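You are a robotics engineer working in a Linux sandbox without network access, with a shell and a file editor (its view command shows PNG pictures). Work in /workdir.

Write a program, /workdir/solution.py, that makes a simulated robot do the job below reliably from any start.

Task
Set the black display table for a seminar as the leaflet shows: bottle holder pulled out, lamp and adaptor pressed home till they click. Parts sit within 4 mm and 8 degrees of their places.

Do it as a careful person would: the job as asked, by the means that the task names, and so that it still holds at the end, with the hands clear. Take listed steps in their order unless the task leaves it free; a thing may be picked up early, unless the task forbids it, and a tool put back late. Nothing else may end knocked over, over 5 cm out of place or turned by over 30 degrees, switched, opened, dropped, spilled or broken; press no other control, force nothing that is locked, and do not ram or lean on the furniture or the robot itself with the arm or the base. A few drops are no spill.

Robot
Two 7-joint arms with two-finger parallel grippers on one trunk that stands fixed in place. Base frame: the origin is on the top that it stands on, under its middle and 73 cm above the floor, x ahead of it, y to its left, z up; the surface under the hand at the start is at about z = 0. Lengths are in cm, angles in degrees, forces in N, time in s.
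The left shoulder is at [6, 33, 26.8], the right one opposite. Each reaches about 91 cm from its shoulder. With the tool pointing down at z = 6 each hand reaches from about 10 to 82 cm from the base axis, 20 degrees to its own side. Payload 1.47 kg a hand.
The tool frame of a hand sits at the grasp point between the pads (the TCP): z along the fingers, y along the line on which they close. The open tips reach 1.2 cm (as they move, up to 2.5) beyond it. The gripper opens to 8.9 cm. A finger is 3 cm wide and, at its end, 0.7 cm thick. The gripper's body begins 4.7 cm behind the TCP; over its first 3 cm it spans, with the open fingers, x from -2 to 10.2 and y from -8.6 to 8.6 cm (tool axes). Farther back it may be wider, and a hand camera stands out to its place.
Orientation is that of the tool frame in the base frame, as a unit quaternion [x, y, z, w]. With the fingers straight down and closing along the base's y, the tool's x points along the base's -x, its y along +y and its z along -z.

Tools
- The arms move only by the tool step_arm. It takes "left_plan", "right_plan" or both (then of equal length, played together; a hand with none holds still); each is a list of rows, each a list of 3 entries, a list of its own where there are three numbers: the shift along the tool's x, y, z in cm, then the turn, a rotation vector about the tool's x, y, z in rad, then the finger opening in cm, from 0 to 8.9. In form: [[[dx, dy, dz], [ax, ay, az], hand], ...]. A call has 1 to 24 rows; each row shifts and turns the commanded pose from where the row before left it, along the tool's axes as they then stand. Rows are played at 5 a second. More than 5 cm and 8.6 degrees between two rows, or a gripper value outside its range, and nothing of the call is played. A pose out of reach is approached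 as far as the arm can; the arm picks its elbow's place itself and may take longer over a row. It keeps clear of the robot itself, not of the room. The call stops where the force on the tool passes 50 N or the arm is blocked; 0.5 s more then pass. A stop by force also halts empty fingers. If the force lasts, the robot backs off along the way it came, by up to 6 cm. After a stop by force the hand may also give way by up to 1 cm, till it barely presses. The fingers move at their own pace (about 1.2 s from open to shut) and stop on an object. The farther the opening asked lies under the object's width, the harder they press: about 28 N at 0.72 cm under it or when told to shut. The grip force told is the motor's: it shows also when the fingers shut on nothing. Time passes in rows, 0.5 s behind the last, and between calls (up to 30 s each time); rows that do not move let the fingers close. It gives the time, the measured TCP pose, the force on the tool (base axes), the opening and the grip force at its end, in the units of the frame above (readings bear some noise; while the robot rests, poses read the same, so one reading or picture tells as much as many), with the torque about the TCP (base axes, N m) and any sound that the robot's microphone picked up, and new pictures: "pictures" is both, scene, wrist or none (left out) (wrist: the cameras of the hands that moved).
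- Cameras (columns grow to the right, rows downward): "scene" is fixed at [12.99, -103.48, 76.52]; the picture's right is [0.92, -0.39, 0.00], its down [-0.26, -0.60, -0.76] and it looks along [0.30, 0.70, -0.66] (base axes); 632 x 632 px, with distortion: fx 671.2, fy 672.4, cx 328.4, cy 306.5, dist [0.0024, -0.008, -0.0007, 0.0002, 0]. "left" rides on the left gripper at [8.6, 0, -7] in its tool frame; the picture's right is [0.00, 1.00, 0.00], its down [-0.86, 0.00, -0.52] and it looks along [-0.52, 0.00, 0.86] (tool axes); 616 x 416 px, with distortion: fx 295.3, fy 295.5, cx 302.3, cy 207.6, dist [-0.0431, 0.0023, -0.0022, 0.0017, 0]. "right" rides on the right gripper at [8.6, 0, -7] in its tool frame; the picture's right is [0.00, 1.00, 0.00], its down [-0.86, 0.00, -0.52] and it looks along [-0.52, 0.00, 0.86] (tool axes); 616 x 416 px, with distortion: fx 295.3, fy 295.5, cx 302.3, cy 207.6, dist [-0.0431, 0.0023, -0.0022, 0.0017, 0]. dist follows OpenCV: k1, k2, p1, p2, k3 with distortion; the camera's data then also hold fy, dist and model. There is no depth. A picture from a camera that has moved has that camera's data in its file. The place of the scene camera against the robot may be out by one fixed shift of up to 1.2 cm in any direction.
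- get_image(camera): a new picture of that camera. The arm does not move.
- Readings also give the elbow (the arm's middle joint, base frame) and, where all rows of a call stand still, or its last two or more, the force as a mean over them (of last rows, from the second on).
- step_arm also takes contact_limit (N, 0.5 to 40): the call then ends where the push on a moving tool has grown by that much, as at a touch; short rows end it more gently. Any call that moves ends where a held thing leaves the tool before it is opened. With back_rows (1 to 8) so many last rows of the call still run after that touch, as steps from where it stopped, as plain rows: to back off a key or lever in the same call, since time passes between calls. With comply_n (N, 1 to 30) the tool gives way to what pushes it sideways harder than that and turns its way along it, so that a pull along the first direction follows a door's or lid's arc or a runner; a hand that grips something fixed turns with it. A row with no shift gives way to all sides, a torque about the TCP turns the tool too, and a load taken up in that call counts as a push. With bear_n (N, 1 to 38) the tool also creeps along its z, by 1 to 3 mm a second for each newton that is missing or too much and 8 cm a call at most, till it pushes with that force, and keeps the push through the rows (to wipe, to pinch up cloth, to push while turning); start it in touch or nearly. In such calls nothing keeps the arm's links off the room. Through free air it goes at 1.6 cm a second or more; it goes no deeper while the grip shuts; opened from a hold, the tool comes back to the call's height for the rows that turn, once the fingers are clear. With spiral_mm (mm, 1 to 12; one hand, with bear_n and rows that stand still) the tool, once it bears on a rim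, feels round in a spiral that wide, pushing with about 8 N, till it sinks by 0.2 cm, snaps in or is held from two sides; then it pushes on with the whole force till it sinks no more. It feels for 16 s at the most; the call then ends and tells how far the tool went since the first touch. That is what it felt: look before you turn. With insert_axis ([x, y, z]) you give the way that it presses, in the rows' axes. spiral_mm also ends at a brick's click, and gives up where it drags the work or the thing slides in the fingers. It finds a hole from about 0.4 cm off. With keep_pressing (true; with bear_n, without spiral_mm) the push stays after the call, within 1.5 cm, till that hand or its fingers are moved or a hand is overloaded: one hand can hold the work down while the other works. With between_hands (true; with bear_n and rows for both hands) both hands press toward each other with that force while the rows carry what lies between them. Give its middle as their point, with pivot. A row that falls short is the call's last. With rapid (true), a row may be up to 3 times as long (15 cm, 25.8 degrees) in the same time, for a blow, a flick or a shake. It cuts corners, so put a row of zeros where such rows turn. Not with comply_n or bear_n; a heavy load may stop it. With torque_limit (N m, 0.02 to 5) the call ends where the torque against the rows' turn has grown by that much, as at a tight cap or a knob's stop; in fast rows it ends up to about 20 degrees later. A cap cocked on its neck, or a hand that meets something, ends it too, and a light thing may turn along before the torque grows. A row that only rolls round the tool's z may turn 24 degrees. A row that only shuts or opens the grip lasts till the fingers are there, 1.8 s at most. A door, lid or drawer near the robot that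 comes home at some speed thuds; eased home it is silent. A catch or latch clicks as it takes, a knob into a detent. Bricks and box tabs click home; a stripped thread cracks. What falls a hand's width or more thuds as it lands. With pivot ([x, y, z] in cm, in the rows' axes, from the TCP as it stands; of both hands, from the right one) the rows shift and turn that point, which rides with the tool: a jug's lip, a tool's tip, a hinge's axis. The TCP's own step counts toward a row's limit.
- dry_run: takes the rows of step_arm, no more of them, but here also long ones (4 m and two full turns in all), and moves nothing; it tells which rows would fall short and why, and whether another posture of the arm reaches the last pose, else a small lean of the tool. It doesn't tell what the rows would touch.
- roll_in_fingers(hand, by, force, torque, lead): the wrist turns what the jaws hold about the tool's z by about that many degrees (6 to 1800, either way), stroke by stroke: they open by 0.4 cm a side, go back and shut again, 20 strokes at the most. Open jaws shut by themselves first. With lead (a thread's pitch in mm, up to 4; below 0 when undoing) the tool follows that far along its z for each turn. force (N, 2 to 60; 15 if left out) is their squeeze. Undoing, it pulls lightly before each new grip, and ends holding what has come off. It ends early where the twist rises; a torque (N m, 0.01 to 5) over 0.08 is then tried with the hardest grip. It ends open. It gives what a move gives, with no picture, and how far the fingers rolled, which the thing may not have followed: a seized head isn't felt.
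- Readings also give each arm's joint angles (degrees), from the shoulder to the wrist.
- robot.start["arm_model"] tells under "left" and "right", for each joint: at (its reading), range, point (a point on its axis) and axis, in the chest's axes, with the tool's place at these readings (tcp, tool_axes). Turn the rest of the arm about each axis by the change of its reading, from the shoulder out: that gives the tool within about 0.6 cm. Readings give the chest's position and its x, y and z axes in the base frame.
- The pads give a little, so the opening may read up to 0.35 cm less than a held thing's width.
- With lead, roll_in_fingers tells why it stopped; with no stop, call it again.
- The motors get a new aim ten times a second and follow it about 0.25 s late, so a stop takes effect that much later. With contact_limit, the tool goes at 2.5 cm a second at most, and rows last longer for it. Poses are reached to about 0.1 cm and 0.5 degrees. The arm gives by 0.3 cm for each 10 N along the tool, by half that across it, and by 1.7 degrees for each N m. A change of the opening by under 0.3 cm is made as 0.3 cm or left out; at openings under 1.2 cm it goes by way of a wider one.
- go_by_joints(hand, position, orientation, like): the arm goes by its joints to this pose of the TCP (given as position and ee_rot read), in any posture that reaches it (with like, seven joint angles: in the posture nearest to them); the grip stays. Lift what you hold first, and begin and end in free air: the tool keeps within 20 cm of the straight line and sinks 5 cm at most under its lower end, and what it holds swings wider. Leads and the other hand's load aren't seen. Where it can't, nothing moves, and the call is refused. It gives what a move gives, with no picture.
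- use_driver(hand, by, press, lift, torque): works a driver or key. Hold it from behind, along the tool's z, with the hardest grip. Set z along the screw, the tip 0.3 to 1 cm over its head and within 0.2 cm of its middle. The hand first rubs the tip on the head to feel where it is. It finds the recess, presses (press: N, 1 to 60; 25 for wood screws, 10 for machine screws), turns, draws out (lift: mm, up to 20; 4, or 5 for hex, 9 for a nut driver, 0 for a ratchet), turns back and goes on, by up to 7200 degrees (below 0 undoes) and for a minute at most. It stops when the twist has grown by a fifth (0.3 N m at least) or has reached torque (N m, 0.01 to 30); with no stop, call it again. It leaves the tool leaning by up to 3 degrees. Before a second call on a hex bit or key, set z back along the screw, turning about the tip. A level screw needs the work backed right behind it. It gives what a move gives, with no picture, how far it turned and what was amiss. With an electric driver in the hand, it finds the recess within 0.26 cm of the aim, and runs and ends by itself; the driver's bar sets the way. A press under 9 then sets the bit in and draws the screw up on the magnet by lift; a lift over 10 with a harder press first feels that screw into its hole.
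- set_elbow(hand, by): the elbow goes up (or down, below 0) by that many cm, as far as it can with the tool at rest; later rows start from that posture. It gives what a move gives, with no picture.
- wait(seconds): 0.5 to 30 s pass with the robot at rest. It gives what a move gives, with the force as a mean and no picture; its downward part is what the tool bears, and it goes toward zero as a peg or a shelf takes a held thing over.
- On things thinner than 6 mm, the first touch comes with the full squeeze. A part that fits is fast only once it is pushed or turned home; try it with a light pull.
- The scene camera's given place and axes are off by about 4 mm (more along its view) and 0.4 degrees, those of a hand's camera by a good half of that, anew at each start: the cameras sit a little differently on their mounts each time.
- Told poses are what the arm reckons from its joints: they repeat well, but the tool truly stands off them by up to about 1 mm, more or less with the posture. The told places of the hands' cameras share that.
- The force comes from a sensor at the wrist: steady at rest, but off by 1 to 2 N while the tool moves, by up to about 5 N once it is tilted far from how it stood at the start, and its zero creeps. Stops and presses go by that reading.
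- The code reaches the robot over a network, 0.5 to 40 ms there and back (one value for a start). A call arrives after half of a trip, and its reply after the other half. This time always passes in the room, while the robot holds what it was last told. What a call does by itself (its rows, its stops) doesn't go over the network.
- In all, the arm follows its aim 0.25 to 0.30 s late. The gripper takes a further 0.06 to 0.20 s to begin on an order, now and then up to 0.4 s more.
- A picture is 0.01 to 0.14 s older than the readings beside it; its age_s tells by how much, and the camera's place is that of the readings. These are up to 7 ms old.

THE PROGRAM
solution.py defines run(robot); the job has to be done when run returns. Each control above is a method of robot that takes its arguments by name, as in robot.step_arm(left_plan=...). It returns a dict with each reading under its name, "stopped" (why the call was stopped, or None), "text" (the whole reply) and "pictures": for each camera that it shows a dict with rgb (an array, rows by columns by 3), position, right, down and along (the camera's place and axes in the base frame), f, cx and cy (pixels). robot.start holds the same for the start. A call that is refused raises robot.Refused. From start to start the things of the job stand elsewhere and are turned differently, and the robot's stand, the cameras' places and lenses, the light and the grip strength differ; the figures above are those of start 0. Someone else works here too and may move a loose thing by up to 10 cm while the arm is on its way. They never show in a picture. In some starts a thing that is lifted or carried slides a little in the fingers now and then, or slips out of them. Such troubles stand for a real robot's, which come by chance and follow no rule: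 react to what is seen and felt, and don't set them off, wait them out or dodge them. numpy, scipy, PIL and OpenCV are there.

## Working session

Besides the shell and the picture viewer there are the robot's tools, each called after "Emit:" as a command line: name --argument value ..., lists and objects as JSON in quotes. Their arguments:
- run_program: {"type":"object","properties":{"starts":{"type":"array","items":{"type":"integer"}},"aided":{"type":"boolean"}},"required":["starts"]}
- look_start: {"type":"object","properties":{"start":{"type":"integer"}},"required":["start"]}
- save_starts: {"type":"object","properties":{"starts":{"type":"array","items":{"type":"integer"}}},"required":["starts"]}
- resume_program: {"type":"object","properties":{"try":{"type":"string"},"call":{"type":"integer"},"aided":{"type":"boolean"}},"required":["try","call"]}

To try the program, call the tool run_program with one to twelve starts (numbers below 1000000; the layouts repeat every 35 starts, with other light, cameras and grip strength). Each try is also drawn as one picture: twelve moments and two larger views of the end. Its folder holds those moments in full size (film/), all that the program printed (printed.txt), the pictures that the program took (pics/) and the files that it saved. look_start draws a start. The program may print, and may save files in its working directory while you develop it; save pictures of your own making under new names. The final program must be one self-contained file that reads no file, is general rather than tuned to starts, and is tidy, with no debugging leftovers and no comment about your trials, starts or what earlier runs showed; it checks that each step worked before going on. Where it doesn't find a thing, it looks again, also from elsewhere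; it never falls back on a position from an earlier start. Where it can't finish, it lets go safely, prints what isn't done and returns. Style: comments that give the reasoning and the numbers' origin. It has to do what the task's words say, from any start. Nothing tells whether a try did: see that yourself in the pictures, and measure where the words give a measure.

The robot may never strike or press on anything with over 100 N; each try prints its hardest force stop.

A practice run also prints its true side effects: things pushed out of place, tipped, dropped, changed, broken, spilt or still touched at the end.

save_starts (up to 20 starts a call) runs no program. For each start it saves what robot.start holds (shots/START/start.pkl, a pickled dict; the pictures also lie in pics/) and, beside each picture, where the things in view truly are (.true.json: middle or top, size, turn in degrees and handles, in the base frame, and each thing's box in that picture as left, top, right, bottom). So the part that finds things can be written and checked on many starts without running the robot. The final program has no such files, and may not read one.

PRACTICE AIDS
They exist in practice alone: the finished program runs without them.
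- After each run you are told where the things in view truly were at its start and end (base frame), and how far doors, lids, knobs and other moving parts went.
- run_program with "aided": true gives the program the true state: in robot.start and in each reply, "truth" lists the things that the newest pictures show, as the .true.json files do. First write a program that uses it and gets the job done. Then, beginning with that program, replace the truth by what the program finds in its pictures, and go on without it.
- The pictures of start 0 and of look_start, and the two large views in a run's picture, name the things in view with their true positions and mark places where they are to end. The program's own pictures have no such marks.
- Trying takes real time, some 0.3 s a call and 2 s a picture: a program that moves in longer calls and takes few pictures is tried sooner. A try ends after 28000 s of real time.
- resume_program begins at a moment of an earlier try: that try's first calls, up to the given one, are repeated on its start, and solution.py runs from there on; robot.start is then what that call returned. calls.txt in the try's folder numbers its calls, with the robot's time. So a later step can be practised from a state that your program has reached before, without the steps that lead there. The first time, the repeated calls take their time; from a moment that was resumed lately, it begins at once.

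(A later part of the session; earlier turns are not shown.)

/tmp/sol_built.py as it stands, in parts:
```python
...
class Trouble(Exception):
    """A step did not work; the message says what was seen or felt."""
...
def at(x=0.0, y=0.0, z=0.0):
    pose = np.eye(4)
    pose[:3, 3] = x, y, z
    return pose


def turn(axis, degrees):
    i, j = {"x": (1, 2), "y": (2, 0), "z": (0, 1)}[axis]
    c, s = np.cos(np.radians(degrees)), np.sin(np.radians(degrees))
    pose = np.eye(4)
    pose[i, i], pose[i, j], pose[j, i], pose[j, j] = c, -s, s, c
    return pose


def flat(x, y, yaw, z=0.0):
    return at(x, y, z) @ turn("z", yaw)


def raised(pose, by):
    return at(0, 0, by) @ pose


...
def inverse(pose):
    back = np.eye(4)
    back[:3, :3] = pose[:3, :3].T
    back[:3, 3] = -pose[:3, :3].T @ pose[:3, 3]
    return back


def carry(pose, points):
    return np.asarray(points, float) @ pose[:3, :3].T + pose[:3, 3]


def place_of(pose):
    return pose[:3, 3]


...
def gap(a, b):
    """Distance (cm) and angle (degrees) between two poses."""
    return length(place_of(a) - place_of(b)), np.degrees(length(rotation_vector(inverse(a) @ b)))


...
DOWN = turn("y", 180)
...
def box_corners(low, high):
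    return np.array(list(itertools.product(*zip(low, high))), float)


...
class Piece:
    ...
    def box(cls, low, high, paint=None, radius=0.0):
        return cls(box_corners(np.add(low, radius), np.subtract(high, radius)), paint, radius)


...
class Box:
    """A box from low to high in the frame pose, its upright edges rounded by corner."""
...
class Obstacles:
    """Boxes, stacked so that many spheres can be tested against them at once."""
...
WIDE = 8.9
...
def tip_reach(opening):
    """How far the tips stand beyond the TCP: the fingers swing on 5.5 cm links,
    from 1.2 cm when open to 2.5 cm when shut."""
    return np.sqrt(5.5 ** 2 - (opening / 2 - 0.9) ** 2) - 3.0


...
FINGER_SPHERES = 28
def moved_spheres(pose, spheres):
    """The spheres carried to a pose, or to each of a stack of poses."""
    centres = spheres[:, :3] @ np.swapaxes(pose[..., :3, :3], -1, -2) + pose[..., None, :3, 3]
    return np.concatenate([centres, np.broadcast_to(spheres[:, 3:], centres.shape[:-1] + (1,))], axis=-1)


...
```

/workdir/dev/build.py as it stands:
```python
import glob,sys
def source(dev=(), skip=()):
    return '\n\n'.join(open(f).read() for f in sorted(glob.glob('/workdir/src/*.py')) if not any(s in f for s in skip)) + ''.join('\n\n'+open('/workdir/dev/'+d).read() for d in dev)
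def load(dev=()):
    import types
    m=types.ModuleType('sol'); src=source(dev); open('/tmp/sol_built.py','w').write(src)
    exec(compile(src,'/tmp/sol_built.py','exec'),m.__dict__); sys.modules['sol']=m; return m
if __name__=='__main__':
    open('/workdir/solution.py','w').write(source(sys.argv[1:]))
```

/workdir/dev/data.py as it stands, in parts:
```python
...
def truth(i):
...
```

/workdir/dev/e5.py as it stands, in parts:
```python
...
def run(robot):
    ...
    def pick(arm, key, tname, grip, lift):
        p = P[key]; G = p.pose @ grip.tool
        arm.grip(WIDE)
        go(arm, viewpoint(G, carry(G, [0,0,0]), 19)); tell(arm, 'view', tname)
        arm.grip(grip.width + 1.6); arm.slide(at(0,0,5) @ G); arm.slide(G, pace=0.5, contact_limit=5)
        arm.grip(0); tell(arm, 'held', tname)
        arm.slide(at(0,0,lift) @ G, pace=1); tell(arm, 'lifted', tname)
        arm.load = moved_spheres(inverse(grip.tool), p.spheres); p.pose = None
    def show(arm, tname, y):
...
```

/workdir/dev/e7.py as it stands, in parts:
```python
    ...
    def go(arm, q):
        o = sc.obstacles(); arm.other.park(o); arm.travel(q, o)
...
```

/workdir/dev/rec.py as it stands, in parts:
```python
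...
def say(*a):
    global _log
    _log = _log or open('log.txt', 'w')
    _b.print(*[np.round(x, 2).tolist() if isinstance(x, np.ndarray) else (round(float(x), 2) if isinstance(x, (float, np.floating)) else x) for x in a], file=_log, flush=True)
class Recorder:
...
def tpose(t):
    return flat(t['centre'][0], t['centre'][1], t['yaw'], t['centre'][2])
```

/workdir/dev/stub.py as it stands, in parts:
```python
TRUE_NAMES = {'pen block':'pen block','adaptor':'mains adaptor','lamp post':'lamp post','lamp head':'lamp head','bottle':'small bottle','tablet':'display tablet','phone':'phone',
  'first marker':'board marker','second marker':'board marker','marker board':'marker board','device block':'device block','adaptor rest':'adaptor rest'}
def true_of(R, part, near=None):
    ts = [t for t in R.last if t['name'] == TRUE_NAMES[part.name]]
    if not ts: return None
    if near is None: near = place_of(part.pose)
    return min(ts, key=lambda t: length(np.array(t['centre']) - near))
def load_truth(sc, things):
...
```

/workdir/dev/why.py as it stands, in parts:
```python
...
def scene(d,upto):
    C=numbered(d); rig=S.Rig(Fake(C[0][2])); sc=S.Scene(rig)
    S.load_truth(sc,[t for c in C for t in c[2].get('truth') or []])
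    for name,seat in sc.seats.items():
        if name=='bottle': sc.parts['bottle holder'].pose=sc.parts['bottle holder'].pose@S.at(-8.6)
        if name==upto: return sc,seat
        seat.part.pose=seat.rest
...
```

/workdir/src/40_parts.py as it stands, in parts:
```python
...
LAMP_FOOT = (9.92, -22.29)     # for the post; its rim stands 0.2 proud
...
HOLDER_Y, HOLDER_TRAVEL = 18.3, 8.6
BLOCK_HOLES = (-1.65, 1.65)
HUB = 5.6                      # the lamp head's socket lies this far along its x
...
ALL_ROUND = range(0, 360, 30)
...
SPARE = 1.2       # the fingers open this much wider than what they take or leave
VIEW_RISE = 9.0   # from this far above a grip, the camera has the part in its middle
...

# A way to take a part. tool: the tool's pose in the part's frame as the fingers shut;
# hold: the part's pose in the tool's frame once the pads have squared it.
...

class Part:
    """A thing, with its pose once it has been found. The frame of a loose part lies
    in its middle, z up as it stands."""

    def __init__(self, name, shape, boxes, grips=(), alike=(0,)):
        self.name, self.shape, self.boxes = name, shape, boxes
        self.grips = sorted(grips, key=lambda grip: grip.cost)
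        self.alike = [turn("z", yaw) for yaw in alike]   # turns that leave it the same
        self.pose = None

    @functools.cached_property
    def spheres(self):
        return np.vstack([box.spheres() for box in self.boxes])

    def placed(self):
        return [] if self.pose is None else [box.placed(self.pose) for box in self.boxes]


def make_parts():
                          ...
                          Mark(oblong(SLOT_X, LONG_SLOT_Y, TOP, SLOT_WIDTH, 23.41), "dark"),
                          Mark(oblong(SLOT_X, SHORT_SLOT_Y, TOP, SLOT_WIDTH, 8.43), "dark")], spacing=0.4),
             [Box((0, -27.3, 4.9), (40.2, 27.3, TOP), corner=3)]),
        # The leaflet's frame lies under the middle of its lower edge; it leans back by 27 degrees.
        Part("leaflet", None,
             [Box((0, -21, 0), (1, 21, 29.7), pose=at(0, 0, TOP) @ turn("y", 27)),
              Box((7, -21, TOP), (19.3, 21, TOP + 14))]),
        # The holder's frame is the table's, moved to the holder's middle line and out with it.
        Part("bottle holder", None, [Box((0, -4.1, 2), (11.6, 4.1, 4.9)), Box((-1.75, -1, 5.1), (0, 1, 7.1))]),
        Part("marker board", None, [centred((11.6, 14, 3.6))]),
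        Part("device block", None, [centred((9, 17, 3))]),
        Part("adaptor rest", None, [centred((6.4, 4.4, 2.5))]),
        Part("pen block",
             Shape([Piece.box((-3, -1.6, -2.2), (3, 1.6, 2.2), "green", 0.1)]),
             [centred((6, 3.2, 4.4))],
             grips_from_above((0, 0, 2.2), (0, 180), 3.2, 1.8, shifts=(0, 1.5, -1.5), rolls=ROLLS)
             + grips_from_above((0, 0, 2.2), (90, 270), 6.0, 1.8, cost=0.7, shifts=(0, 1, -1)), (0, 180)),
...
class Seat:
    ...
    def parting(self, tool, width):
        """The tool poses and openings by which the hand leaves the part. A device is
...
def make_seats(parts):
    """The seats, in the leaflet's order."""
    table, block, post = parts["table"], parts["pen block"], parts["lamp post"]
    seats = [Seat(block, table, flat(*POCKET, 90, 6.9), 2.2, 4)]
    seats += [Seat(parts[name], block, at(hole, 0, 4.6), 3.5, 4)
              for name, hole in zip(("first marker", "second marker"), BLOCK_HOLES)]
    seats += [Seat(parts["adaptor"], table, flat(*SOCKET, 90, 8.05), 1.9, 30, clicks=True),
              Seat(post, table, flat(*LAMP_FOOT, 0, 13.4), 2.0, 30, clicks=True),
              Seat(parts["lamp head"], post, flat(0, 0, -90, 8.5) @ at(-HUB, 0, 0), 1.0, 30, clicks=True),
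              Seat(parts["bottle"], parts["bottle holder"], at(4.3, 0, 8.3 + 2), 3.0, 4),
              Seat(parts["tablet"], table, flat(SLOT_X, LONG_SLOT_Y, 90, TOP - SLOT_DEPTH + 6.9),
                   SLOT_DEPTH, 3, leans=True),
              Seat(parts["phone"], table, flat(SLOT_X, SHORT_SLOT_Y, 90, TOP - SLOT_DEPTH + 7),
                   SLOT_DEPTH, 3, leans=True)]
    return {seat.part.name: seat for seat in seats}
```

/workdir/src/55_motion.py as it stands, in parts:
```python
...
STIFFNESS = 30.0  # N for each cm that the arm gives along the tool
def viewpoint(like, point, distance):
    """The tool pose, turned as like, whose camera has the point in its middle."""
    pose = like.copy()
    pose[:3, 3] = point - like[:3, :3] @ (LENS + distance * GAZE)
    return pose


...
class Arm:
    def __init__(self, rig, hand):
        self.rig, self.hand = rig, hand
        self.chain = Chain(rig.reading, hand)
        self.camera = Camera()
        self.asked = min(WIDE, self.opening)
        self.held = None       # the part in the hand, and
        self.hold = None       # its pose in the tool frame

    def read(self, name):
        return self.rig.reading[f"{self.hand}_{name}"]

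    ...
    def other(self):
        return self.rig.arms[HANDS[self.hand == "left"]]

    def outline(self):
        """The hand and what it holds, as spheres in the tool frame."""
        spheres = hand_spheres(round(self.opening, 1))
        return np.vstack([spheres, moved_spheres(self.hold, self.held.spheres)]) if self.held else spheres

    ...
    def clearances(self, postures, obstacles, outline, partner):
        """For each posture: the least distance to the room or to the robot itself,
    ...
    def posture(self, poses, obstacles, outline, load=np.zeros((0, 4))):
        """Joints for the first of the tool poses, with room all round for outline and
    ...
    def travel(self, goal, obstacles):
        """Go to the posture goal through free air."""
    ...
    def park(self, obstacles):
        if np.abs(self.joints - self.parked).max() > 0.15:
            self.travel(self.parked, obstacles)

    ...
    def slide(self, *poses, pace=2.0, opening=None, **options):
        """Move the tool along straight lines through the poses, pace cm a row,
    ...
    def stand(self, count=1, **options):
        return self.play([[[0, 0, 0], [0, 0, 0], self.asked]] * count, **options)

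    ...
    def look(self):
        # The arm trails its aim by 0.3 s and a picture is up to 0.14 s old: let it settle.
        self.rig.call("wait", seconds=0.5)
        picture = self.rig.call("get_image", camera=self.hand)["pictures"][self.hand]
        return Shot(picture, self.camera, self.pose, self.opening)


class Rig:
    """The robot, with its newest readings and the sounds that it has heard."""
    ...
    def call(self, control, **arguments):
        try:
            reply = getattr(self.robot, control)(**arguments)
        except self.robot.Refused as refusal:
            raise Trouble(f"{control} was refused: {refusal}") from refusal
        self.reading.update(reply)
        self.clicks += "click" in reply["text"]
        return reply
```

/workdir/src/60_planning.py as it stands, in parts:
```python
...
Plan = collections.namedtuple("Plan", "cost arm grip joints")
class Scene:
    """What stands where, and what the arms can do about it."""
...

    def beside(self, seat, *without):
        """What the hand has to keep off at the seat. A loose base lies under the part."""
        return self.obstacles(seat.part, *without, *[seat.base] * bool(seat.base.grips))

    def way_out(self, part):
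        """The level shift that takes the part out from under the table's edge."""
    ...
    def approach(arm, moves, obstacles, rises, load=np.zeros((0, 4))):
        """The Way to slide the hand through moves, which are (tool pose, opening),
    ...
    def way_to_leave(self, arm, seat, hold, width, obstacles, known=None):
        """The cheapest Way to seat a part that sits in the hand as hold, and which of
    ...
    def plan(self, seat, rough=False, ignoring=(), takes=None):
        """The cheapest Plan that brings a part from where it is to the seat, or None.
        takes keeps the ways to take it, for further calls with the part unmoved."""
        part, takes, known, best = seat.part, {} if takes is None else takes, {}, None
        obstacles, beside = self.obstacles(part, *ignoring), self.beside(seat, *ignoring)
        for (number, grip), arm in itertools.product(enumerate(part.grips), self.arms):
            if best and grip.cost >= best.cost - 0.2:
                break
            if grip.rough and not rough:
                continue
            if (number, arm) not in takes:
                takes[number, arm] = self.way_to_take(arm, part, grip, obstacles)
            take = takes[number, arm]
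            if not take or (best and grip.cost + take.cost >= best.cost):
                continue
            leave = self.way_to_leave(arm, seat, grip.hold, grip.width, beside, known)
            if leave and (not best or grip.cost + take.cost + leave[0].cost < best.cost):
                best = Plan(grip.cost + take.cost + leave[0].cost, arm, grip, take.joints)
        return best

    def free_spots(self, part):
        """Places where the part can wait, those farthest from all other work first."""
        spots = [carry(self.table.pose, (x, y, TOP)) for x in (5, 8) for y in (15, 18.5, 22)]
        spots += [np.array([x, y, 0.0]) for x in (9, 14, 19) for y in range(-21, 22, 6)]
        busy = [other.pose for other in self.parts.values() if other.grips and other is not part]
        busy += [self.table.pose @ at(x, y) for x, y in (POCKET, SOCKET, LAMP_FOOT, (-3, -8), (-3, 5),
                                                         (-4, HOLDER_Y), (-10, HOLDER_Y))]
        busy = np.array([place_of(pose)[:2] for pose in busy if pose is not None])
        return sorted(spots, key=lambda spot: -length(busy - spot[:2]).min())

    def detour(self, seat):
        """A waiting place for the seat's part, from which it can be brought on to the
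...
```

View /workdir/v/a.png

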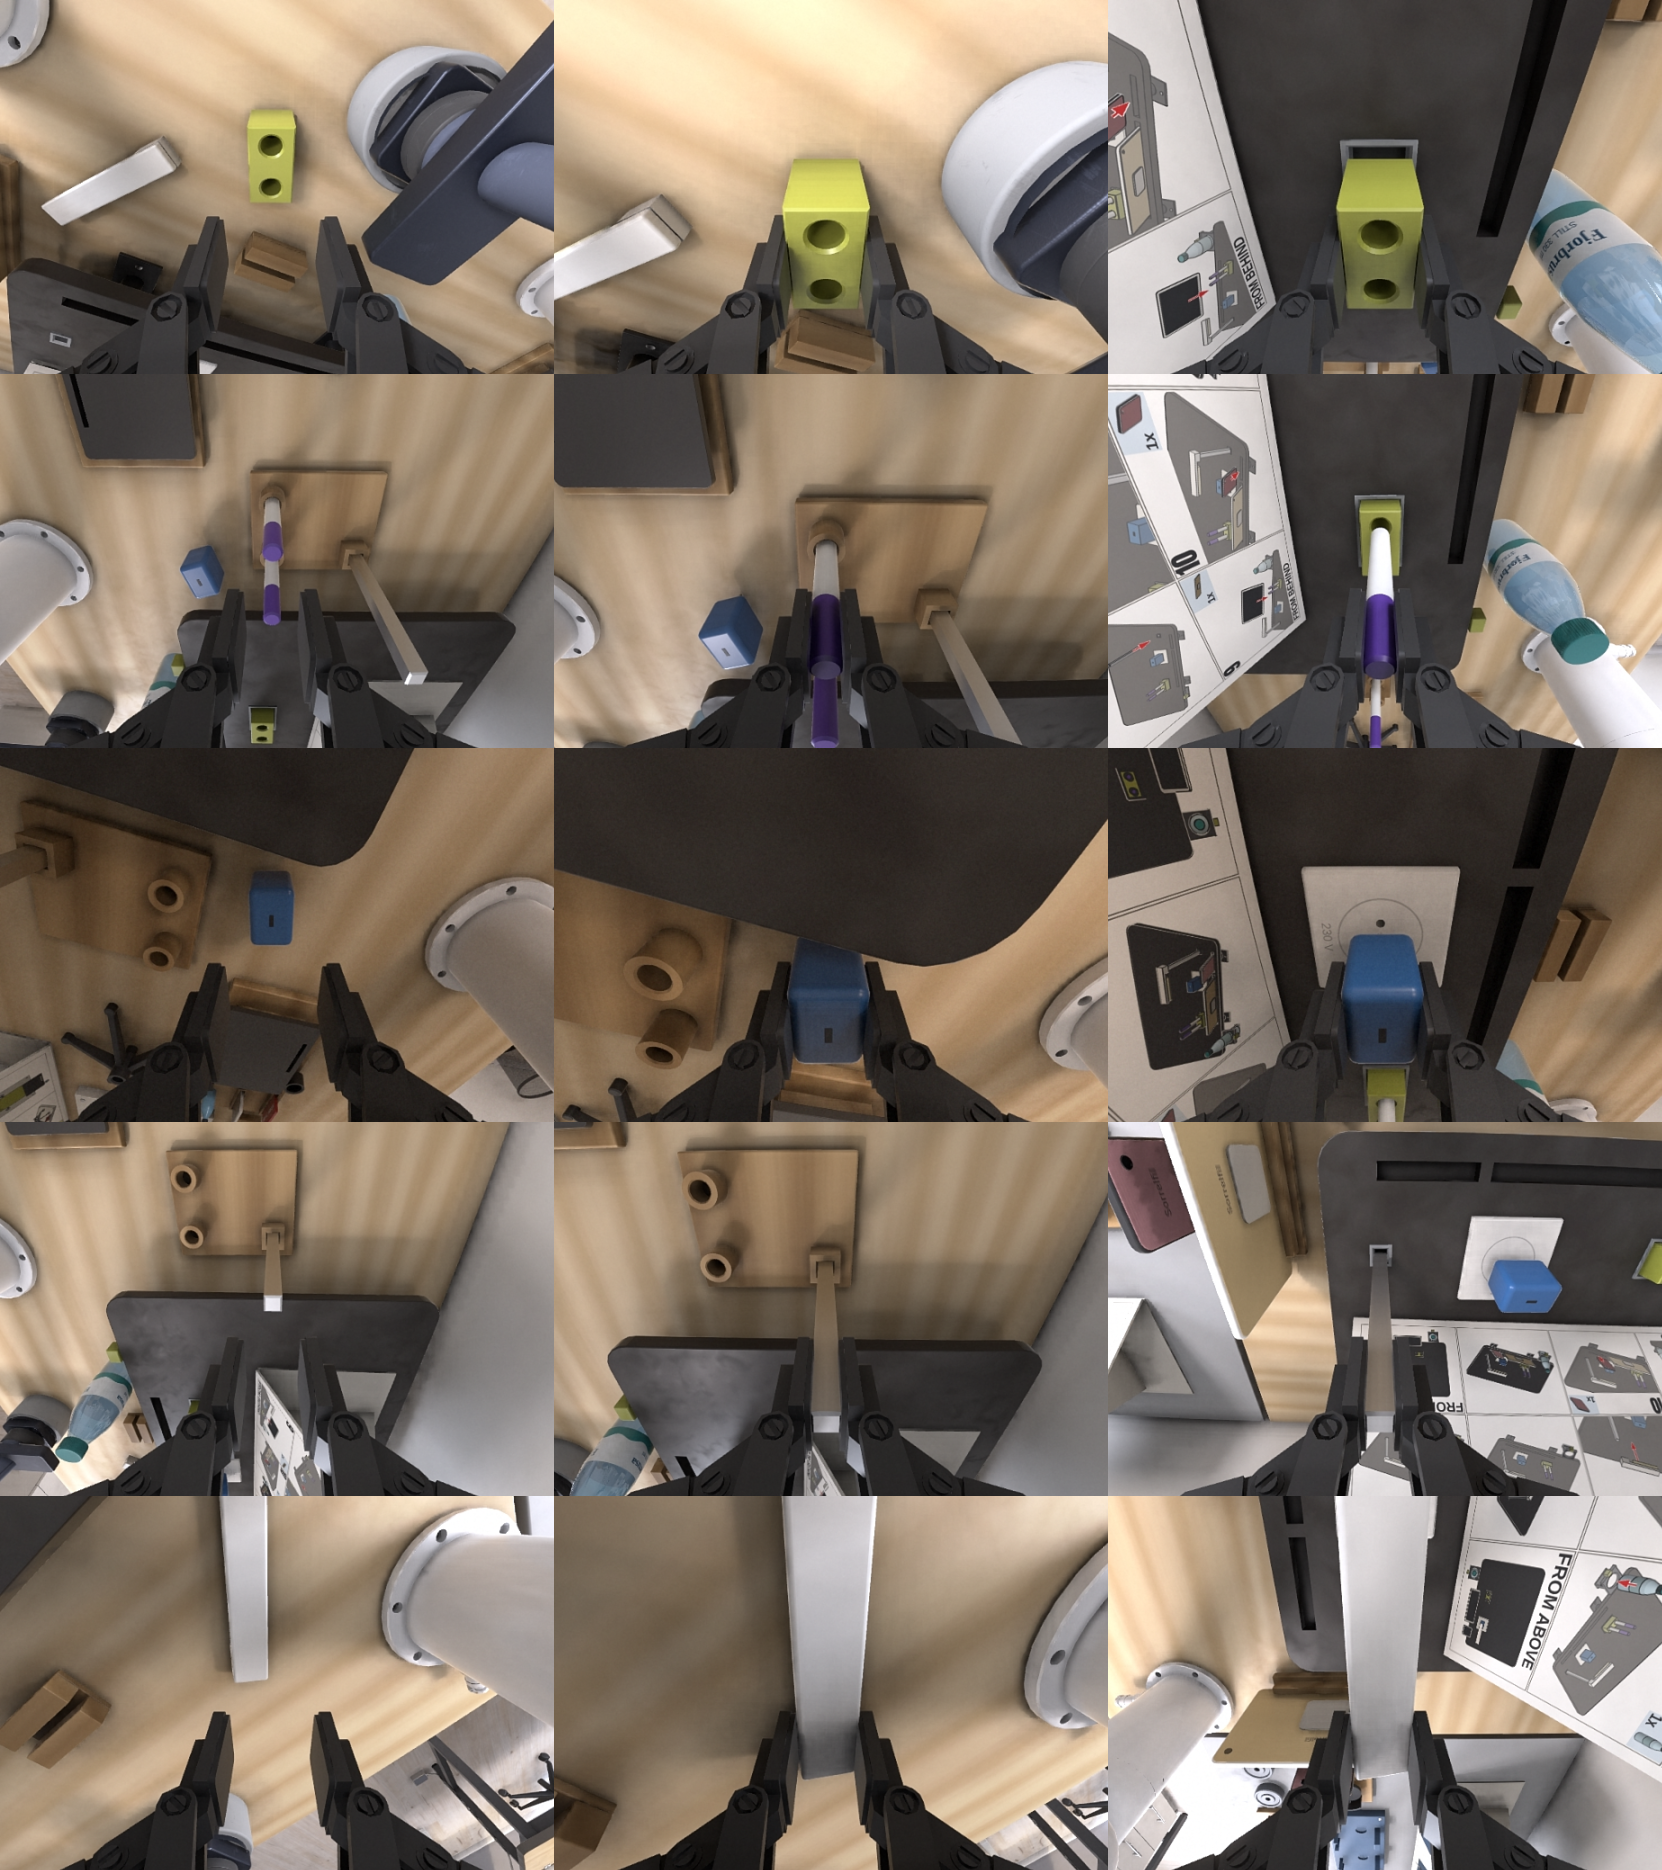

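```bash
cd /workdir; python3 - <<'E'
p='src/40_parts.py'; s=open(p).read()
a=s.index('# A way to take a part.'); b=s.index('class Part:')
s=s[:a]+'''# A way to take a part: the width held, and the tool's pose in the part's frame.
# A rough grip serves to move the part, but not to fit it.
Grip = collections.namedtuple("Grip", "cost width tool rough")


def grips_from_above(point, yaws, width, bite, cost=0.0, rough=False, shifts=(0,), rolls=(0,)):
    """Grips whose tips reach bite under the point. To keep off things beside the part,
    the tool may shift or pitch between the pads, or roll a little against them;
    it then stays higher, so that the tips' corners go no deeper."""
    grips = []
    for yaw, shift, roll, pitch in itertools.product(yaws, shifts, rolls, (0, 15, -15, 30, -30, 45, -45)):
        higher = 1.5 * abs(np.sin(np.radians(pitch))) + (width + SPARE) / 2 * abs(np.sin(np.radians(roll)))
        tool = (at(*point) @ at(0, 0, higher - bite) @ turn("z", yaw) @ at(shift, 0, 0) @ DOWN
                @ turn("x", roll) @ turn("y", pitch) @ at(0, 0, -tip_reach(width)))
        grips.append(Grip(cost + abs(pitch) / 10 + abs(roll) / 4 + 1.5 * abs(shift), width, tool, rough or roll != 0))
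    return grips


'''+s[b:]
s=s.replace('''Part("bottle holder", None, [Box((0, -4.1, 2), (11.6, 4.1, 4.9)), Box((-1.75, -1, 5.1), (0, 1, 7.1))]),''',
'''Part("bottle holder", None, [Box((0, -4.1, 2), (11.6, 4.1, 4.9)), Box((-1.75, -1, 5.1), (0, 1, 7.1))],
             grips_from_above((-2.05, 0, 7.1), (0, 180), 2.0, 1.9)),''')
s=s.replace("at(hole, 0, 4.6), 3.5, 4)","at(hole, 0, 4.45), 3.65, 5)")
s=s.replace("flat(*LAMP_FOOT, 0, 13.4), 2.0, 30","flat(*LAMP_FOOT, 0, 12.7), 2.7, 30")
s=s.replace("flat(0, 0, -90, 8.5) @ at(-HUB, 0, 0), 1.0, 30","flat(0, 0, -90, 8.3) @ at(-HUB, 0, 0), 1.2, 30")
s=s.replace("BLOCK_HOLES = (-1.65, 1.65)","BLOCK_HOLES = (-1.6, 1.6)")
open(p,'w').write(s)
p='src/60_planning.py'; s=open(p).read()
s=s.replace("grip.hold","inverse(grip.tool)")
s=s.replace('''    def free_spots(self''','''    def plan_pull(self, ignoring=()):
        """The cheapest Plan that draws the bottle holder out by its knob, or None."""
        holder, plans = self.parts["bottle holder"], []
        out = self.table.pose @ at(-HOLDER_TRAVEL, HOLDER_Y)
        loose = [box for seat in self.seats.values() if seat.part not in ignoring for box in seat.part.placed()]
        if Obstacles(loose).clearances(moved_spheres(out, holder.spheres)).min() < 1:
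            return None
        obstacles = self.obstacles(holder, *ignoring)
        for grip, arm in itertools.product(holder.grips, self.arms):
            poses = holder.pose @ grip.tool, out @ grip.tool, raised(out @ grip.tool, VIEW_RISE)
            way = self.approach(arm, [(pose, grip.width + SPARE) for pose in poses], obstacles, [VIEW_RISE])
            if way:
                plans.append(Plan(grip.cost + way.cost, arm, grip, way.joints))
        return min(plans, key=lambda plan: plan.cost, default=None)

    def free_spots(self''')
s=s.replace('''busy = [other.pose for other in self.parts.values() if other.grips and other is not part]''','''busy = [seat.part.pose for seat in self.seats.values() if seat.part is not part]''')
s=s.replace('''        return self.obstacles(seat.part, *without, *[seat.base] * bool(seat.base.grips))''','''        return self.obstacles(seat.part, *without, *[seat.base] * (seat.base.name in self.seats))''')
open(p,'w').write(s)
p='src/55_motion.py'; s=open(p).read()
s=s.replace('''self.clicks += "click" in reply["text"]''','''self.clicks += any(sound in str(reply.get("heard")) for sound in ("snap", "click"))''')
open(p,'w').write(s)
E
cat > src/80_job.py <<'E'
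# ---------------------------------------------------------------------------
# The job
# ---------------------------------------------------------------------------

TOUCH = 3.0    # N: a little over the 2 N by which the force reading is off while the tool moves
TIGHT = 4.0    # a Plan that costs more than this is worth a look for a better one


class Job:
    def __init__(self, robot):
        self.rig = Rig(robot)
        self.scene = Scene(self.rig)
        self.sight = Sight(self.scene)

    # -- Taking a part ------------------------------------------------------

    def take(self, seat, rough=False):
        """Pick up the seat's part, and give the arm that holds it."""
        part = seat.part
        for _ in range(5):
            plan = self.scene.plan(seat, rough)
            if plan is None:
                raise Trouble(f"no hand gets at the {part.name}")
            if self.close_in(plan, part):
                self.clamp(plan.arm, part, plan.grip)
                self.lift(plan.arm)
                return plan.arm
        raise Trouble(f"the {part.name} was elsewhere each time the hand came")

    def close_in(self, plan, part):
        """Bring the fingers just over the part, looking from above and again from there.
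        If it is not where the plan had it, back off and give False."""
        arm, grip, planned = plan.arm, plan.grip, part.pose
        arm.grip(grip.width + SPARE)
        self.scene.go(arm, plan.joints)
        above = arm.pose
        top = max(carry(box.pose, box_corners(box.low, box.high))[:, 2].max() for box in part.placed())
        tips = moved_spheres(planned @ grip.tool, arm.outline())[:FINGER_SPHERES, 2].min()
        for _ in range(2):
            seen = self.sight.check(part, arm)
            distance, angle = part.offset(planned)
            if not seen or distance > 0.6 or angle > 6:
                arm.slide(above)
                if not seen:
                    self.sight.search(part)
                return False
            arm.slide(raised(part.pose @ grip.tool, top + 1.2 - tips), pace=1)
        return True

    def clamp(self, arm, part, grip):
        over = arm.pose
        if arm.slide(part.pose @ grip.tool, pace=0.4, contact_limit=TOUCH + 1):
            arm.slide(raised(over, 5), pace=1)
            raise Trouble(f"the fingers met something on their way down to the {part.name}")
        arm.grip(0)
        if abs(arm.opening - grip.width) > 0.45:
            felt = arm.opening
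            arm.grip(grip.width + SPARE)
            arm.slide(over, raised(over, 5), pace=1)
            raise Trouble(f"the fingers shut to {felt:.1f} cm on the {part.name}")
        arm.held, arm.hold, arm.width = part, inverse(arm.pose) @ part.pose, arm.opening

    def lift(self, arm):
        part = arm.held
        out = at(*self.scene.way_out(part)) @ raised(arm.pose, 0.3)
        self.sight.in_hand(arm, resting=True)
        part.pose = None
        arm.slide(out, raised(out, VIEW_RISE), pace=1)
        self.still_held(arm)

    @staticmethod
    def still_held(arm):
        if arm.opening < arm.width - 0.4:
            part, arm.held = arm.held, None
            raise Trouble(f"the {part.name} slipped out of the fingers")

    # -- Putting it in its place --------------------------------------------

    def put(self, arm, seat):
        found = self.scene.way_to_leave(arm, seat, arm.hold, arm.width, self.scene.beside(seat))
        if found is None:
            raise Trouble(f"the {arm.hand} hand does not get the {seat.part.name} to its place")
        way, alike = found
        self.scene.go(arm, way.joints)
        self.still_held(arm)
        for _ in range(3):
            if self.insert(arm, seat, alike):
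                self.release(arm, seat)
                return
        raise Trouble(f"the {seat.part.name} did not go home")

    def insert(self, arm, seat, alike):
        """One go at bringing the held part home. Gives whether it got there."""
        def tool(rise):
            return raised(seat.pose, rise) @ alike @ inverse(arm.hold)

        def short():
            return (arm.pose @ arm.hold)[2, 3] - seat.pose[2, 3]

        arm.slide(tool(seat.depth + 1.0), pace=1)
        self.still_held(arm)
        self.sight.aim(arm, seat)
        arm.slide(tool(seat.depth + 0.4), pace=0.3)
        free, clicks, down = arm.force, self.rig.clicks, (-arm.pose[2, :3]).tolist()
        arm.slide(tool(-0.5), pace=0.25, contact_limit=TOUCH)
        if short() > 0.4:
            arm.slide(tool(-0.5), pace=0.2, contact_limit=2 * TOUCH)
        if seat.depth and short() > seat.depth - 0.6:
            arm.stand(2, bear_n=8, spiral_mm=3, insert_axis=down)
        if seat.clicks and short() < seat.depth - 0.25:
            self.press(arm, seat.push, free, clicks)
        home = self.rig.clicks > clicks if seat.clicks else short() < 0.3
        self.ease(arm, free)
        return home

    def press(self, arm, push, free, clicks):
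        """Push straight down, harder and harder, till it clicks or push N are reached."""
        for _ in range(8):
            missing = push - (arm.force - free)[2]
            if self.rig.clicks > clicks or missing < 2:
                break
            arm.slide(raised(arm.pose, -0.6), pace=0.15, contact_limit=float(min(missing, 12)))
        arm.slide(raised(arm.pose, -0.2), pace=0.1)

    @staticmethod
    def ease(arm, free):
        """Take the push off, so that the hand does not lunge when the fingers open."""
        for _ in range(3):
            push = (arm.force - free)[2]
            if push > 2:
                arm.slide(raised(arm.pose, (push - 1) / STIFFNESS), pace=0.3)

    def release(self, arm, seat):
        part, arm.held = arm.held, None
        part.pose = seat.rest if seat.leans else arm.pose @ arm.hold
        (_, opening), *onward = seat.parting(arm.pose, arm.width)
        arm.grip(opening)
        for number, (pose, opening) in enumerate(onward, 1):
            arm.slide(pose, pace=1.5 if number == len(onward) else 0.3, opening=opening)

    # -- The steps ----------------------------------------------------------

    def move_bottle_aside(self):
        stop = self.scene.detour(self.scene.seats["bottle"])
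        if stop is None:
            raise Trouble("there is no place to put the bottle aside")
        self.put(self.take(stop[1]), stop[1])

    def make_room(self, planner):
        """The tall bottle is what gets in the way: if it does, put it aside first."""
        plan = planner()
        if plan is None or plan.cost > TIGHT:
            without = planner(ignoring=[self.scene.parts["bottle"]])
            if without and (plan is None or without.cost < plan.cost - 2):
                self.move_bottle_aside()
                plan = planner()
        return plan

    def install(self, seat):
        plan = self.make_room(functools.partial(self.scene.plan, seat))
        if plan is None or plan.cost > 2 * TIGHT:
            stop = self.scene.detour(seat)
            if stop and (plan is None or stop[0] < plan.cost - 2):
                self.put(self.take(stop[1], rough=True), stop[1])
        arm = self.take(seat)
        self.put(arm, seat)
        self.sight.check(seat.part, arm)

    def pull_holder(self):
        holder = self.scene.parts["bottle holder"]
        plan = self.make_room(self.scene.plan_pull)
        if plan is None:
            raise Trouble("no hand gets at the bottle holder's knob")
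        arm, shut = plan.arm, holder.pose
        arm.grip(plan.grip.width + SPARE)
        self.scene.go(arm, plan.joints)
        self.sight.check(holder, arm)
        arm.slide(raised(holder.pose @ plan.grip.tool, 3), pace=1)
        self.clamp(arm, holder, plan.grip)
        arm.held, free = None, arm.force
        arm.slide(self.scene.table.pose @ at(-HOLDER_TRAVEL - 0.5, HOLDER_Y) @ inverse(arm.hold), pace=0.4, contact_limit=12)
        holder.pose = arm.pose @ arm.hold
        arm.slide(at(*(arm.force - free) / 60) @ arm.pose, pace=0.3)
        arm.grip(plan.grip.width + SPARE)
        arm.slide(raised(arm.pose, VIEW_RISE), pace=1.5)
        self.sight.check(holder, arm)
E
python3 - <<'E'
p='/workdir/src/40_parts.py'; s=open(p).read()
s=s.replace('''    def placed(self):
        return [] if self.pose is None''','''    def offset(self, pose):
        """Distance and angle between the part and pose, turns that leave it the same aside."""
        if len(self.alike) == len(ALL_ROUND):
            return gap(self.pose, pose)[0], np.degrees(np.arccos(min(1.0, self.pose[:3, 2] @ pose[:3, 2])))
        return min((gap(self.pose @ alike, pose) for alike in self.alike), key=lambda both: both[1])

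    def placed(self):
        return [] if self.pose is None''')
open(p,'w').write(s)
p='/workdir/src/55_motion.py'; s=open(p).read()
s=s.replace('''        self.held = None       # the part in the hand, and
        self.hold = None       # its pose in the tool frame
''','''        self.held = None       # the part in the hand,
        self.hold = None       # its pose in the tool frame,
        self.width = None      # and the opening that it was taken with
''')
open(p,'w').write(s)
p='/workdir/src/60_planning.py'; s=open(p).read()
s=s.replace('''    def beside(self''','''    def go(self, arm, joints):
        obstacles = self.obstacles()
        arm.other.park(obstacles)
        arm.travel(joints, obstacles)

    def beside(self''')
open(p,'w').write(s)
E
cat >> dev/stub.py <<'E'
class TrueSight:
    def __init__(s, scene): s.scene = scene; s.R = scene.arms[0].rig.robot
    def tell(s, arm, what, part):
        arm.look()
        if part.name == 'bottle holder': say(what, s.R.truth['display table bottle holder']); return None
        t = true_of(s.R, part, place_of(arm.pose @ arm.hold) if arm.held else None)
        rel = None if t is None else carry(inverse(arm.pose), t['centre'])
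        say(what, part.name, arm.hand, 'call', s.R.n, 'op', arm.opening, arm.read('grasp_force'), t and (t['centre'], t['yaw'], t['tilt']), 'off', (rel - place_of(arm.hold)) if arm.held and t else None)
        return t
    def check(s, part, arm):
        t = s.tell(arm, 'check', part)
        if t and t['tilt'] < 3:
            if gap(tpose(t), part.pose)[0] > 0.5: say('MOVED', place_of(part.pose))
            part.pose = tpose(t)
        return True
    def search(s, part): raise Trouble('lost')
    def in_hand(s, arm, resting): s.tell(arm, 'held', arm.held)
    def aim(s, arm, seat): s.tell(arm, 'aim', arm.held)
def spy(cls, name, after):
    f = getattr(cls, name)
    def g(*a, **k):
        r = f(*a, **k); after(r, *a, **k); return r
    setattr(cls, name, g)
spy(Arm, 'play', lambda r, arm, rows, **o: o and say('     play', o, place_of(arm.pose), 'F', arm.force))
spy(Scene, 'go', lambda r, sc, arm, q: say('  go', arm.hand, place_of(arm.pose), np.round(np.degrees(arm.joints)), 'op', arm.opening))
E
cat > dev/e8.py <<'E'
Sight = TrueSight
def run(robot):
    R = Recorder(robot); job = Job(R); rig = job.rig; L, Rt = rig.arms['left'], rig.arms['right']
    sc = job.scene; P = sc.parts
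    def view(arm, pose):
        q = arm.posture([pose], sc.obstacles(), arm.outline())
        if q is None: say('no posture', arm.hand, place_of(pose)); return False
        arm.travel(q[0], sc.obstacles()); arm.look(); return True
    for arm in (L, Rt):
        x, y, z = place_of(arm.pose)
        arm.slide(at(min(30 - x, 0), 0, max(38 - z, 0)) @ arm.pose, pace=3)
    for arm, y in ((L, 20), (Rt, -20)): view(arm, flat(25, y, 0, 46) @ DOWN @ turn('y', 18))
    view(Rt, flat(28, -38, -60, 44) @ DOWN @ turn('y', 18))
    load_truth(sc, R.all)
    for name, seat in sc.seats.items():
        if name not in STEPS: continue
        say('==', name)
        try:
            if name == 'bottle':
                job.pull_holder(); H = P['bottle holder']; L.grip(WIDE); Rt.park(sc.obstacles())
                for yaw, pitch in ((30, 25), (270, 0), (180, 20), (320, -20)) if HOLDER_VIEWS else ():
                    view(L, viewpoint(turn('z', yaw) @ DOWN @ turn('y', pitch), carry(H.pose, [4.3, 0, 5]), 26))
            job.install(seat)
        except Trouble as e:
            say('TROUBLE', str(e))
            for arm in (L, Rt):
                if arm.held: raise
                arm.look(); say([(t['name'], t['centre'], t.get('tilt')) for t in R.last if t['name'] == TRUE_NAMES[name]])
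    for arm in (Rt, L):
        arm.grip(WIDE); arm.other.park(sc.obstacles())
        view(arm, viewpoint(turn('z', 60 if arm is Rt else -60) @ DOWN @ turn('y', -10), carry(sc.table.pose, [3, -5, 10]), 42))
    L.park(sc.obstacles())
E
echo "STEPS=['adaptor','lamp post','lamp head','tablet','phone','bottle']; HOLDER_VIEWS=True" > dev/opt.py
python3 dev/build.py rec.py stub.py opt.py e8.py
```

```text
(no output)
```

Emit:
run_program --starts '[43]' --aided true

```text
start 43: the program crashed; ended at 114 s after 58 calls; force stops 0; side effects: demo adaptor is still touched; picture: runs/012_start43/film.png
truly, at the start (base frame, cm): small bottle middle [20.6, 14.1, 8.3], turned -21.0 degrees; display tablet middle [28.2, -30.3, 8.1], turned 1.0 degrees; phone middle [28.3, -35.0, 8.2], turned 1.0 degrees; board marker middle [35.4, 42.5, 7.1], turned -89.0 degrees; board marker middle [35.5, 36.5, 7.1], turned -89.0 degrees; pen block middle [7.5, -8.5, 2.2], turned 28.0 degrees; lamp post middle [44.7, 36.4, 9.7], turned -89.0 degrees; mains adaptor middle [27.9, 34.8, 3.0], turned 108.0 degrees; leaflet middle [51.7, -1.4, 20.0], turned -92.0 degrees; marker board middle [40.2, 39.4, 1.8], turned -89.0 degrees; display table bottle holder middle [30.5, 21.4, 5.0], slid to 0.0 (shut 0.0, open 8.6); model table middle [22.1, 53.5, 2.7], turned -90.0 degrees; model star base middle [39.1, 61.9, 2.2], turned -90.0 degrees; model table rest middle [22.4, 58.2, 1.4], turned -90.0 degrees
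truly, at the end (base frame, cm): small bottle middle [20.6, 14.1, 8.3], turned -21.0 degrees; display tablet middle [28.2, -30.3, 8.1], turned 1.0 degrees; phone middle [28.3, -35.0, 8.2], turned 1.0 degrees; board marker middle [35.4, 42.5, 7.1], turned -89.0 degrees; board marker middle [35.5, 36.5, 7.1], turned -89.0 degrees; pen block middle [7.5, -8.5, 2.2], turned 28.0 degrees; lamp post middle [44.7, 36.4, 9.7], turned -89.0 degrees; lamp head middle [17.4, -20.0, 1.0], turned 144.0 degrees; mains adaptor middle [35.1, -7.2, 8.8], turned 90.0 degrees; leaflet middle [51.7, -1.4, 20.0], turned -92.0 degrees; adaptor rest middle [18.9, -2.6, 1.3], turned -90.0 degrees; display table bottle holder middle [30.5, 21.4, 5.0], slid to 0.0 (shut 0.0, open 8.6); model table middle [22.1, 53.5, 2.7], turned -90.0 degrees; model tablet middle [22.6, 66.4, 3.0], turned -90.0 degrees; model bottle middle [26.8, 66.4, 3.5], turned -90.0 degrees; model sign middle [17.8, 66.4, 2.7], turned -90.0 degrees
truly, parts that move: display table bottle holder slides from 0 (shut) to 86 (open) mm: 0 at the start, 0 to 0 on the way, 0 at the end
Traceback (most recent call last):
  File "solution.py", line 1455, in run
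    job.install(seat)
    ~~~~~~~~~~~^^^^^^
  File "solution.py", line 1328, in install
    self.put(arm, seat)
    ~~~~~~~~^^^^^^^^^^^
  File "solution.py", line 1252, in put
    raise Trouble(f"the {seat.part.name} did not go home")
<run_path>.Trouble: the adaptor did not go home
```

```bash
cd /workdir; cut -c1-260 runs/012_start43/log.txt
```

```text
== adaptor
  go right [28.12, 34.19, 15.02] [68.0, 43.0, 1.0, 72.0, 11.0, 54.0, 136.0] op 4.16
check adaptor right call 22 op 4.16 0.0 ([27.9, 34.8, 3.0], 108.0, 0) off None
check adaptor right call 25 op 4.16 0.1 ([27.9, 34.8, 3.0], 108.0, 0) off None
     play {'contact_limit': 4.0} [28.1, 34.18, 5.91] F [0.1, 0.2, -0.1]
held adaptor right call 30 op 2.99 28.2 ([27.9, 34.8, 3.0], 108.0, 1) off [0.01, 0.0, -0.0]
  go right [35.14, -7.66, 15.9] [34.0, -16.0, 3.0, 149.0, 20.0, 40.0, 112.0] op 2.99
aim adaptor right call 38 op 2.99 27.7 ([35.3, -6.8, 10.0], 89.0, 2) off [0.38, 0.04, 1.68]
   # 40 step_arm 58.2 stopped in row 3 (right hand): TOUCH
     play {'contact_limit': 3.0} [35.61, -7.37, 14.37] F [0.0, 0.3, -0.9]
   # 41 step_arm 59.3 stopped in row 3 (right hand): TOUCH
     play {'contact_limit': 6.0} [35.56, -7.36, 14.35] F [0.0, 0.1, 0.2]
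   # 42 step_arm 76.5 the right tool went since the first touch: [0.09, -0.27, -0.01]
     play {'bear_n': 8, 'spiral_mm': 3, 'insert_axis': [0.27462322118367594, 0.013618077377259175, 0.961455477053019]} [35.76, -7.57, 14.34] F [2.1, 1.5, 6.8]
aim adaptor right call 45 op 2.99 28.3 ([35.1, -7.1, 9.4], 90.0, 1) off [0.39, 0.08, 1.48]
   # 47 step_arm 80.2 stopped in row 3 (right hand): TOUCH
     play {'contact_limit': 3.0} [35.11, -7.63, 13.2] F [5.1, 2.0, -1.1]
   # 48 step_arm 81.5 stopped in row 3 (right hand): TOUCH
     play {'contact_limit': 6.0} [35.09, -7.66, 13.2] F [3.4, 0.3, 1.6]
   # 49 step_arm 98.6 the right tool went since the first touch: [0.01, -0.1, -0.03]
     play {'bear_n': 8, 'spiral_mm': 3, 'insert_axis': [0.25939841728762747, 0.006640471473474602, 0.9657475680773335]} [35.18, -7.76, 13.16] F [1.2, 0.8, 6.8]
aim adaptor right call 52 op 2.99 27.8 ([35.1, -7.1, 8.9], 89.0, 1) off [0.49, -0.08, 1.48]
   # 54 step_arm 102.1 stopped in row 2 (right hand): TOUCH
     play {'contact_limit': 3.0} [35.04, -7.69, 13.35] F [1.3, 1.0, 0.6]
   # 55 step_arm 103.2 stopped in row 3 (right hand): TOUCH
     play {'contact_limit': 6.0} [35.03, -7.68, 13.31] F [1.1, 0.5, -0.2]
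   # 56 step_arm 112.6 the right tool went since the first touch: [0.09, -0.25, -0.11] | stopped in row 2 (right hand): it sank and bears again, or is held from two sides; the commanded pose is now the measured one
     play {'bear_n': 8, 'spiral_mm': 3, 'insert_axis': [0.26228103369913647, 0.00046651409853659676, 0.9649914205454411]} [35.18, -7.91, 13.17] F [0.2, -0.5, 1.0]
TROUBLE the adaptor did not go home
[('mains adaptor', [35.1, -7.2, 8.8], 1)]
```

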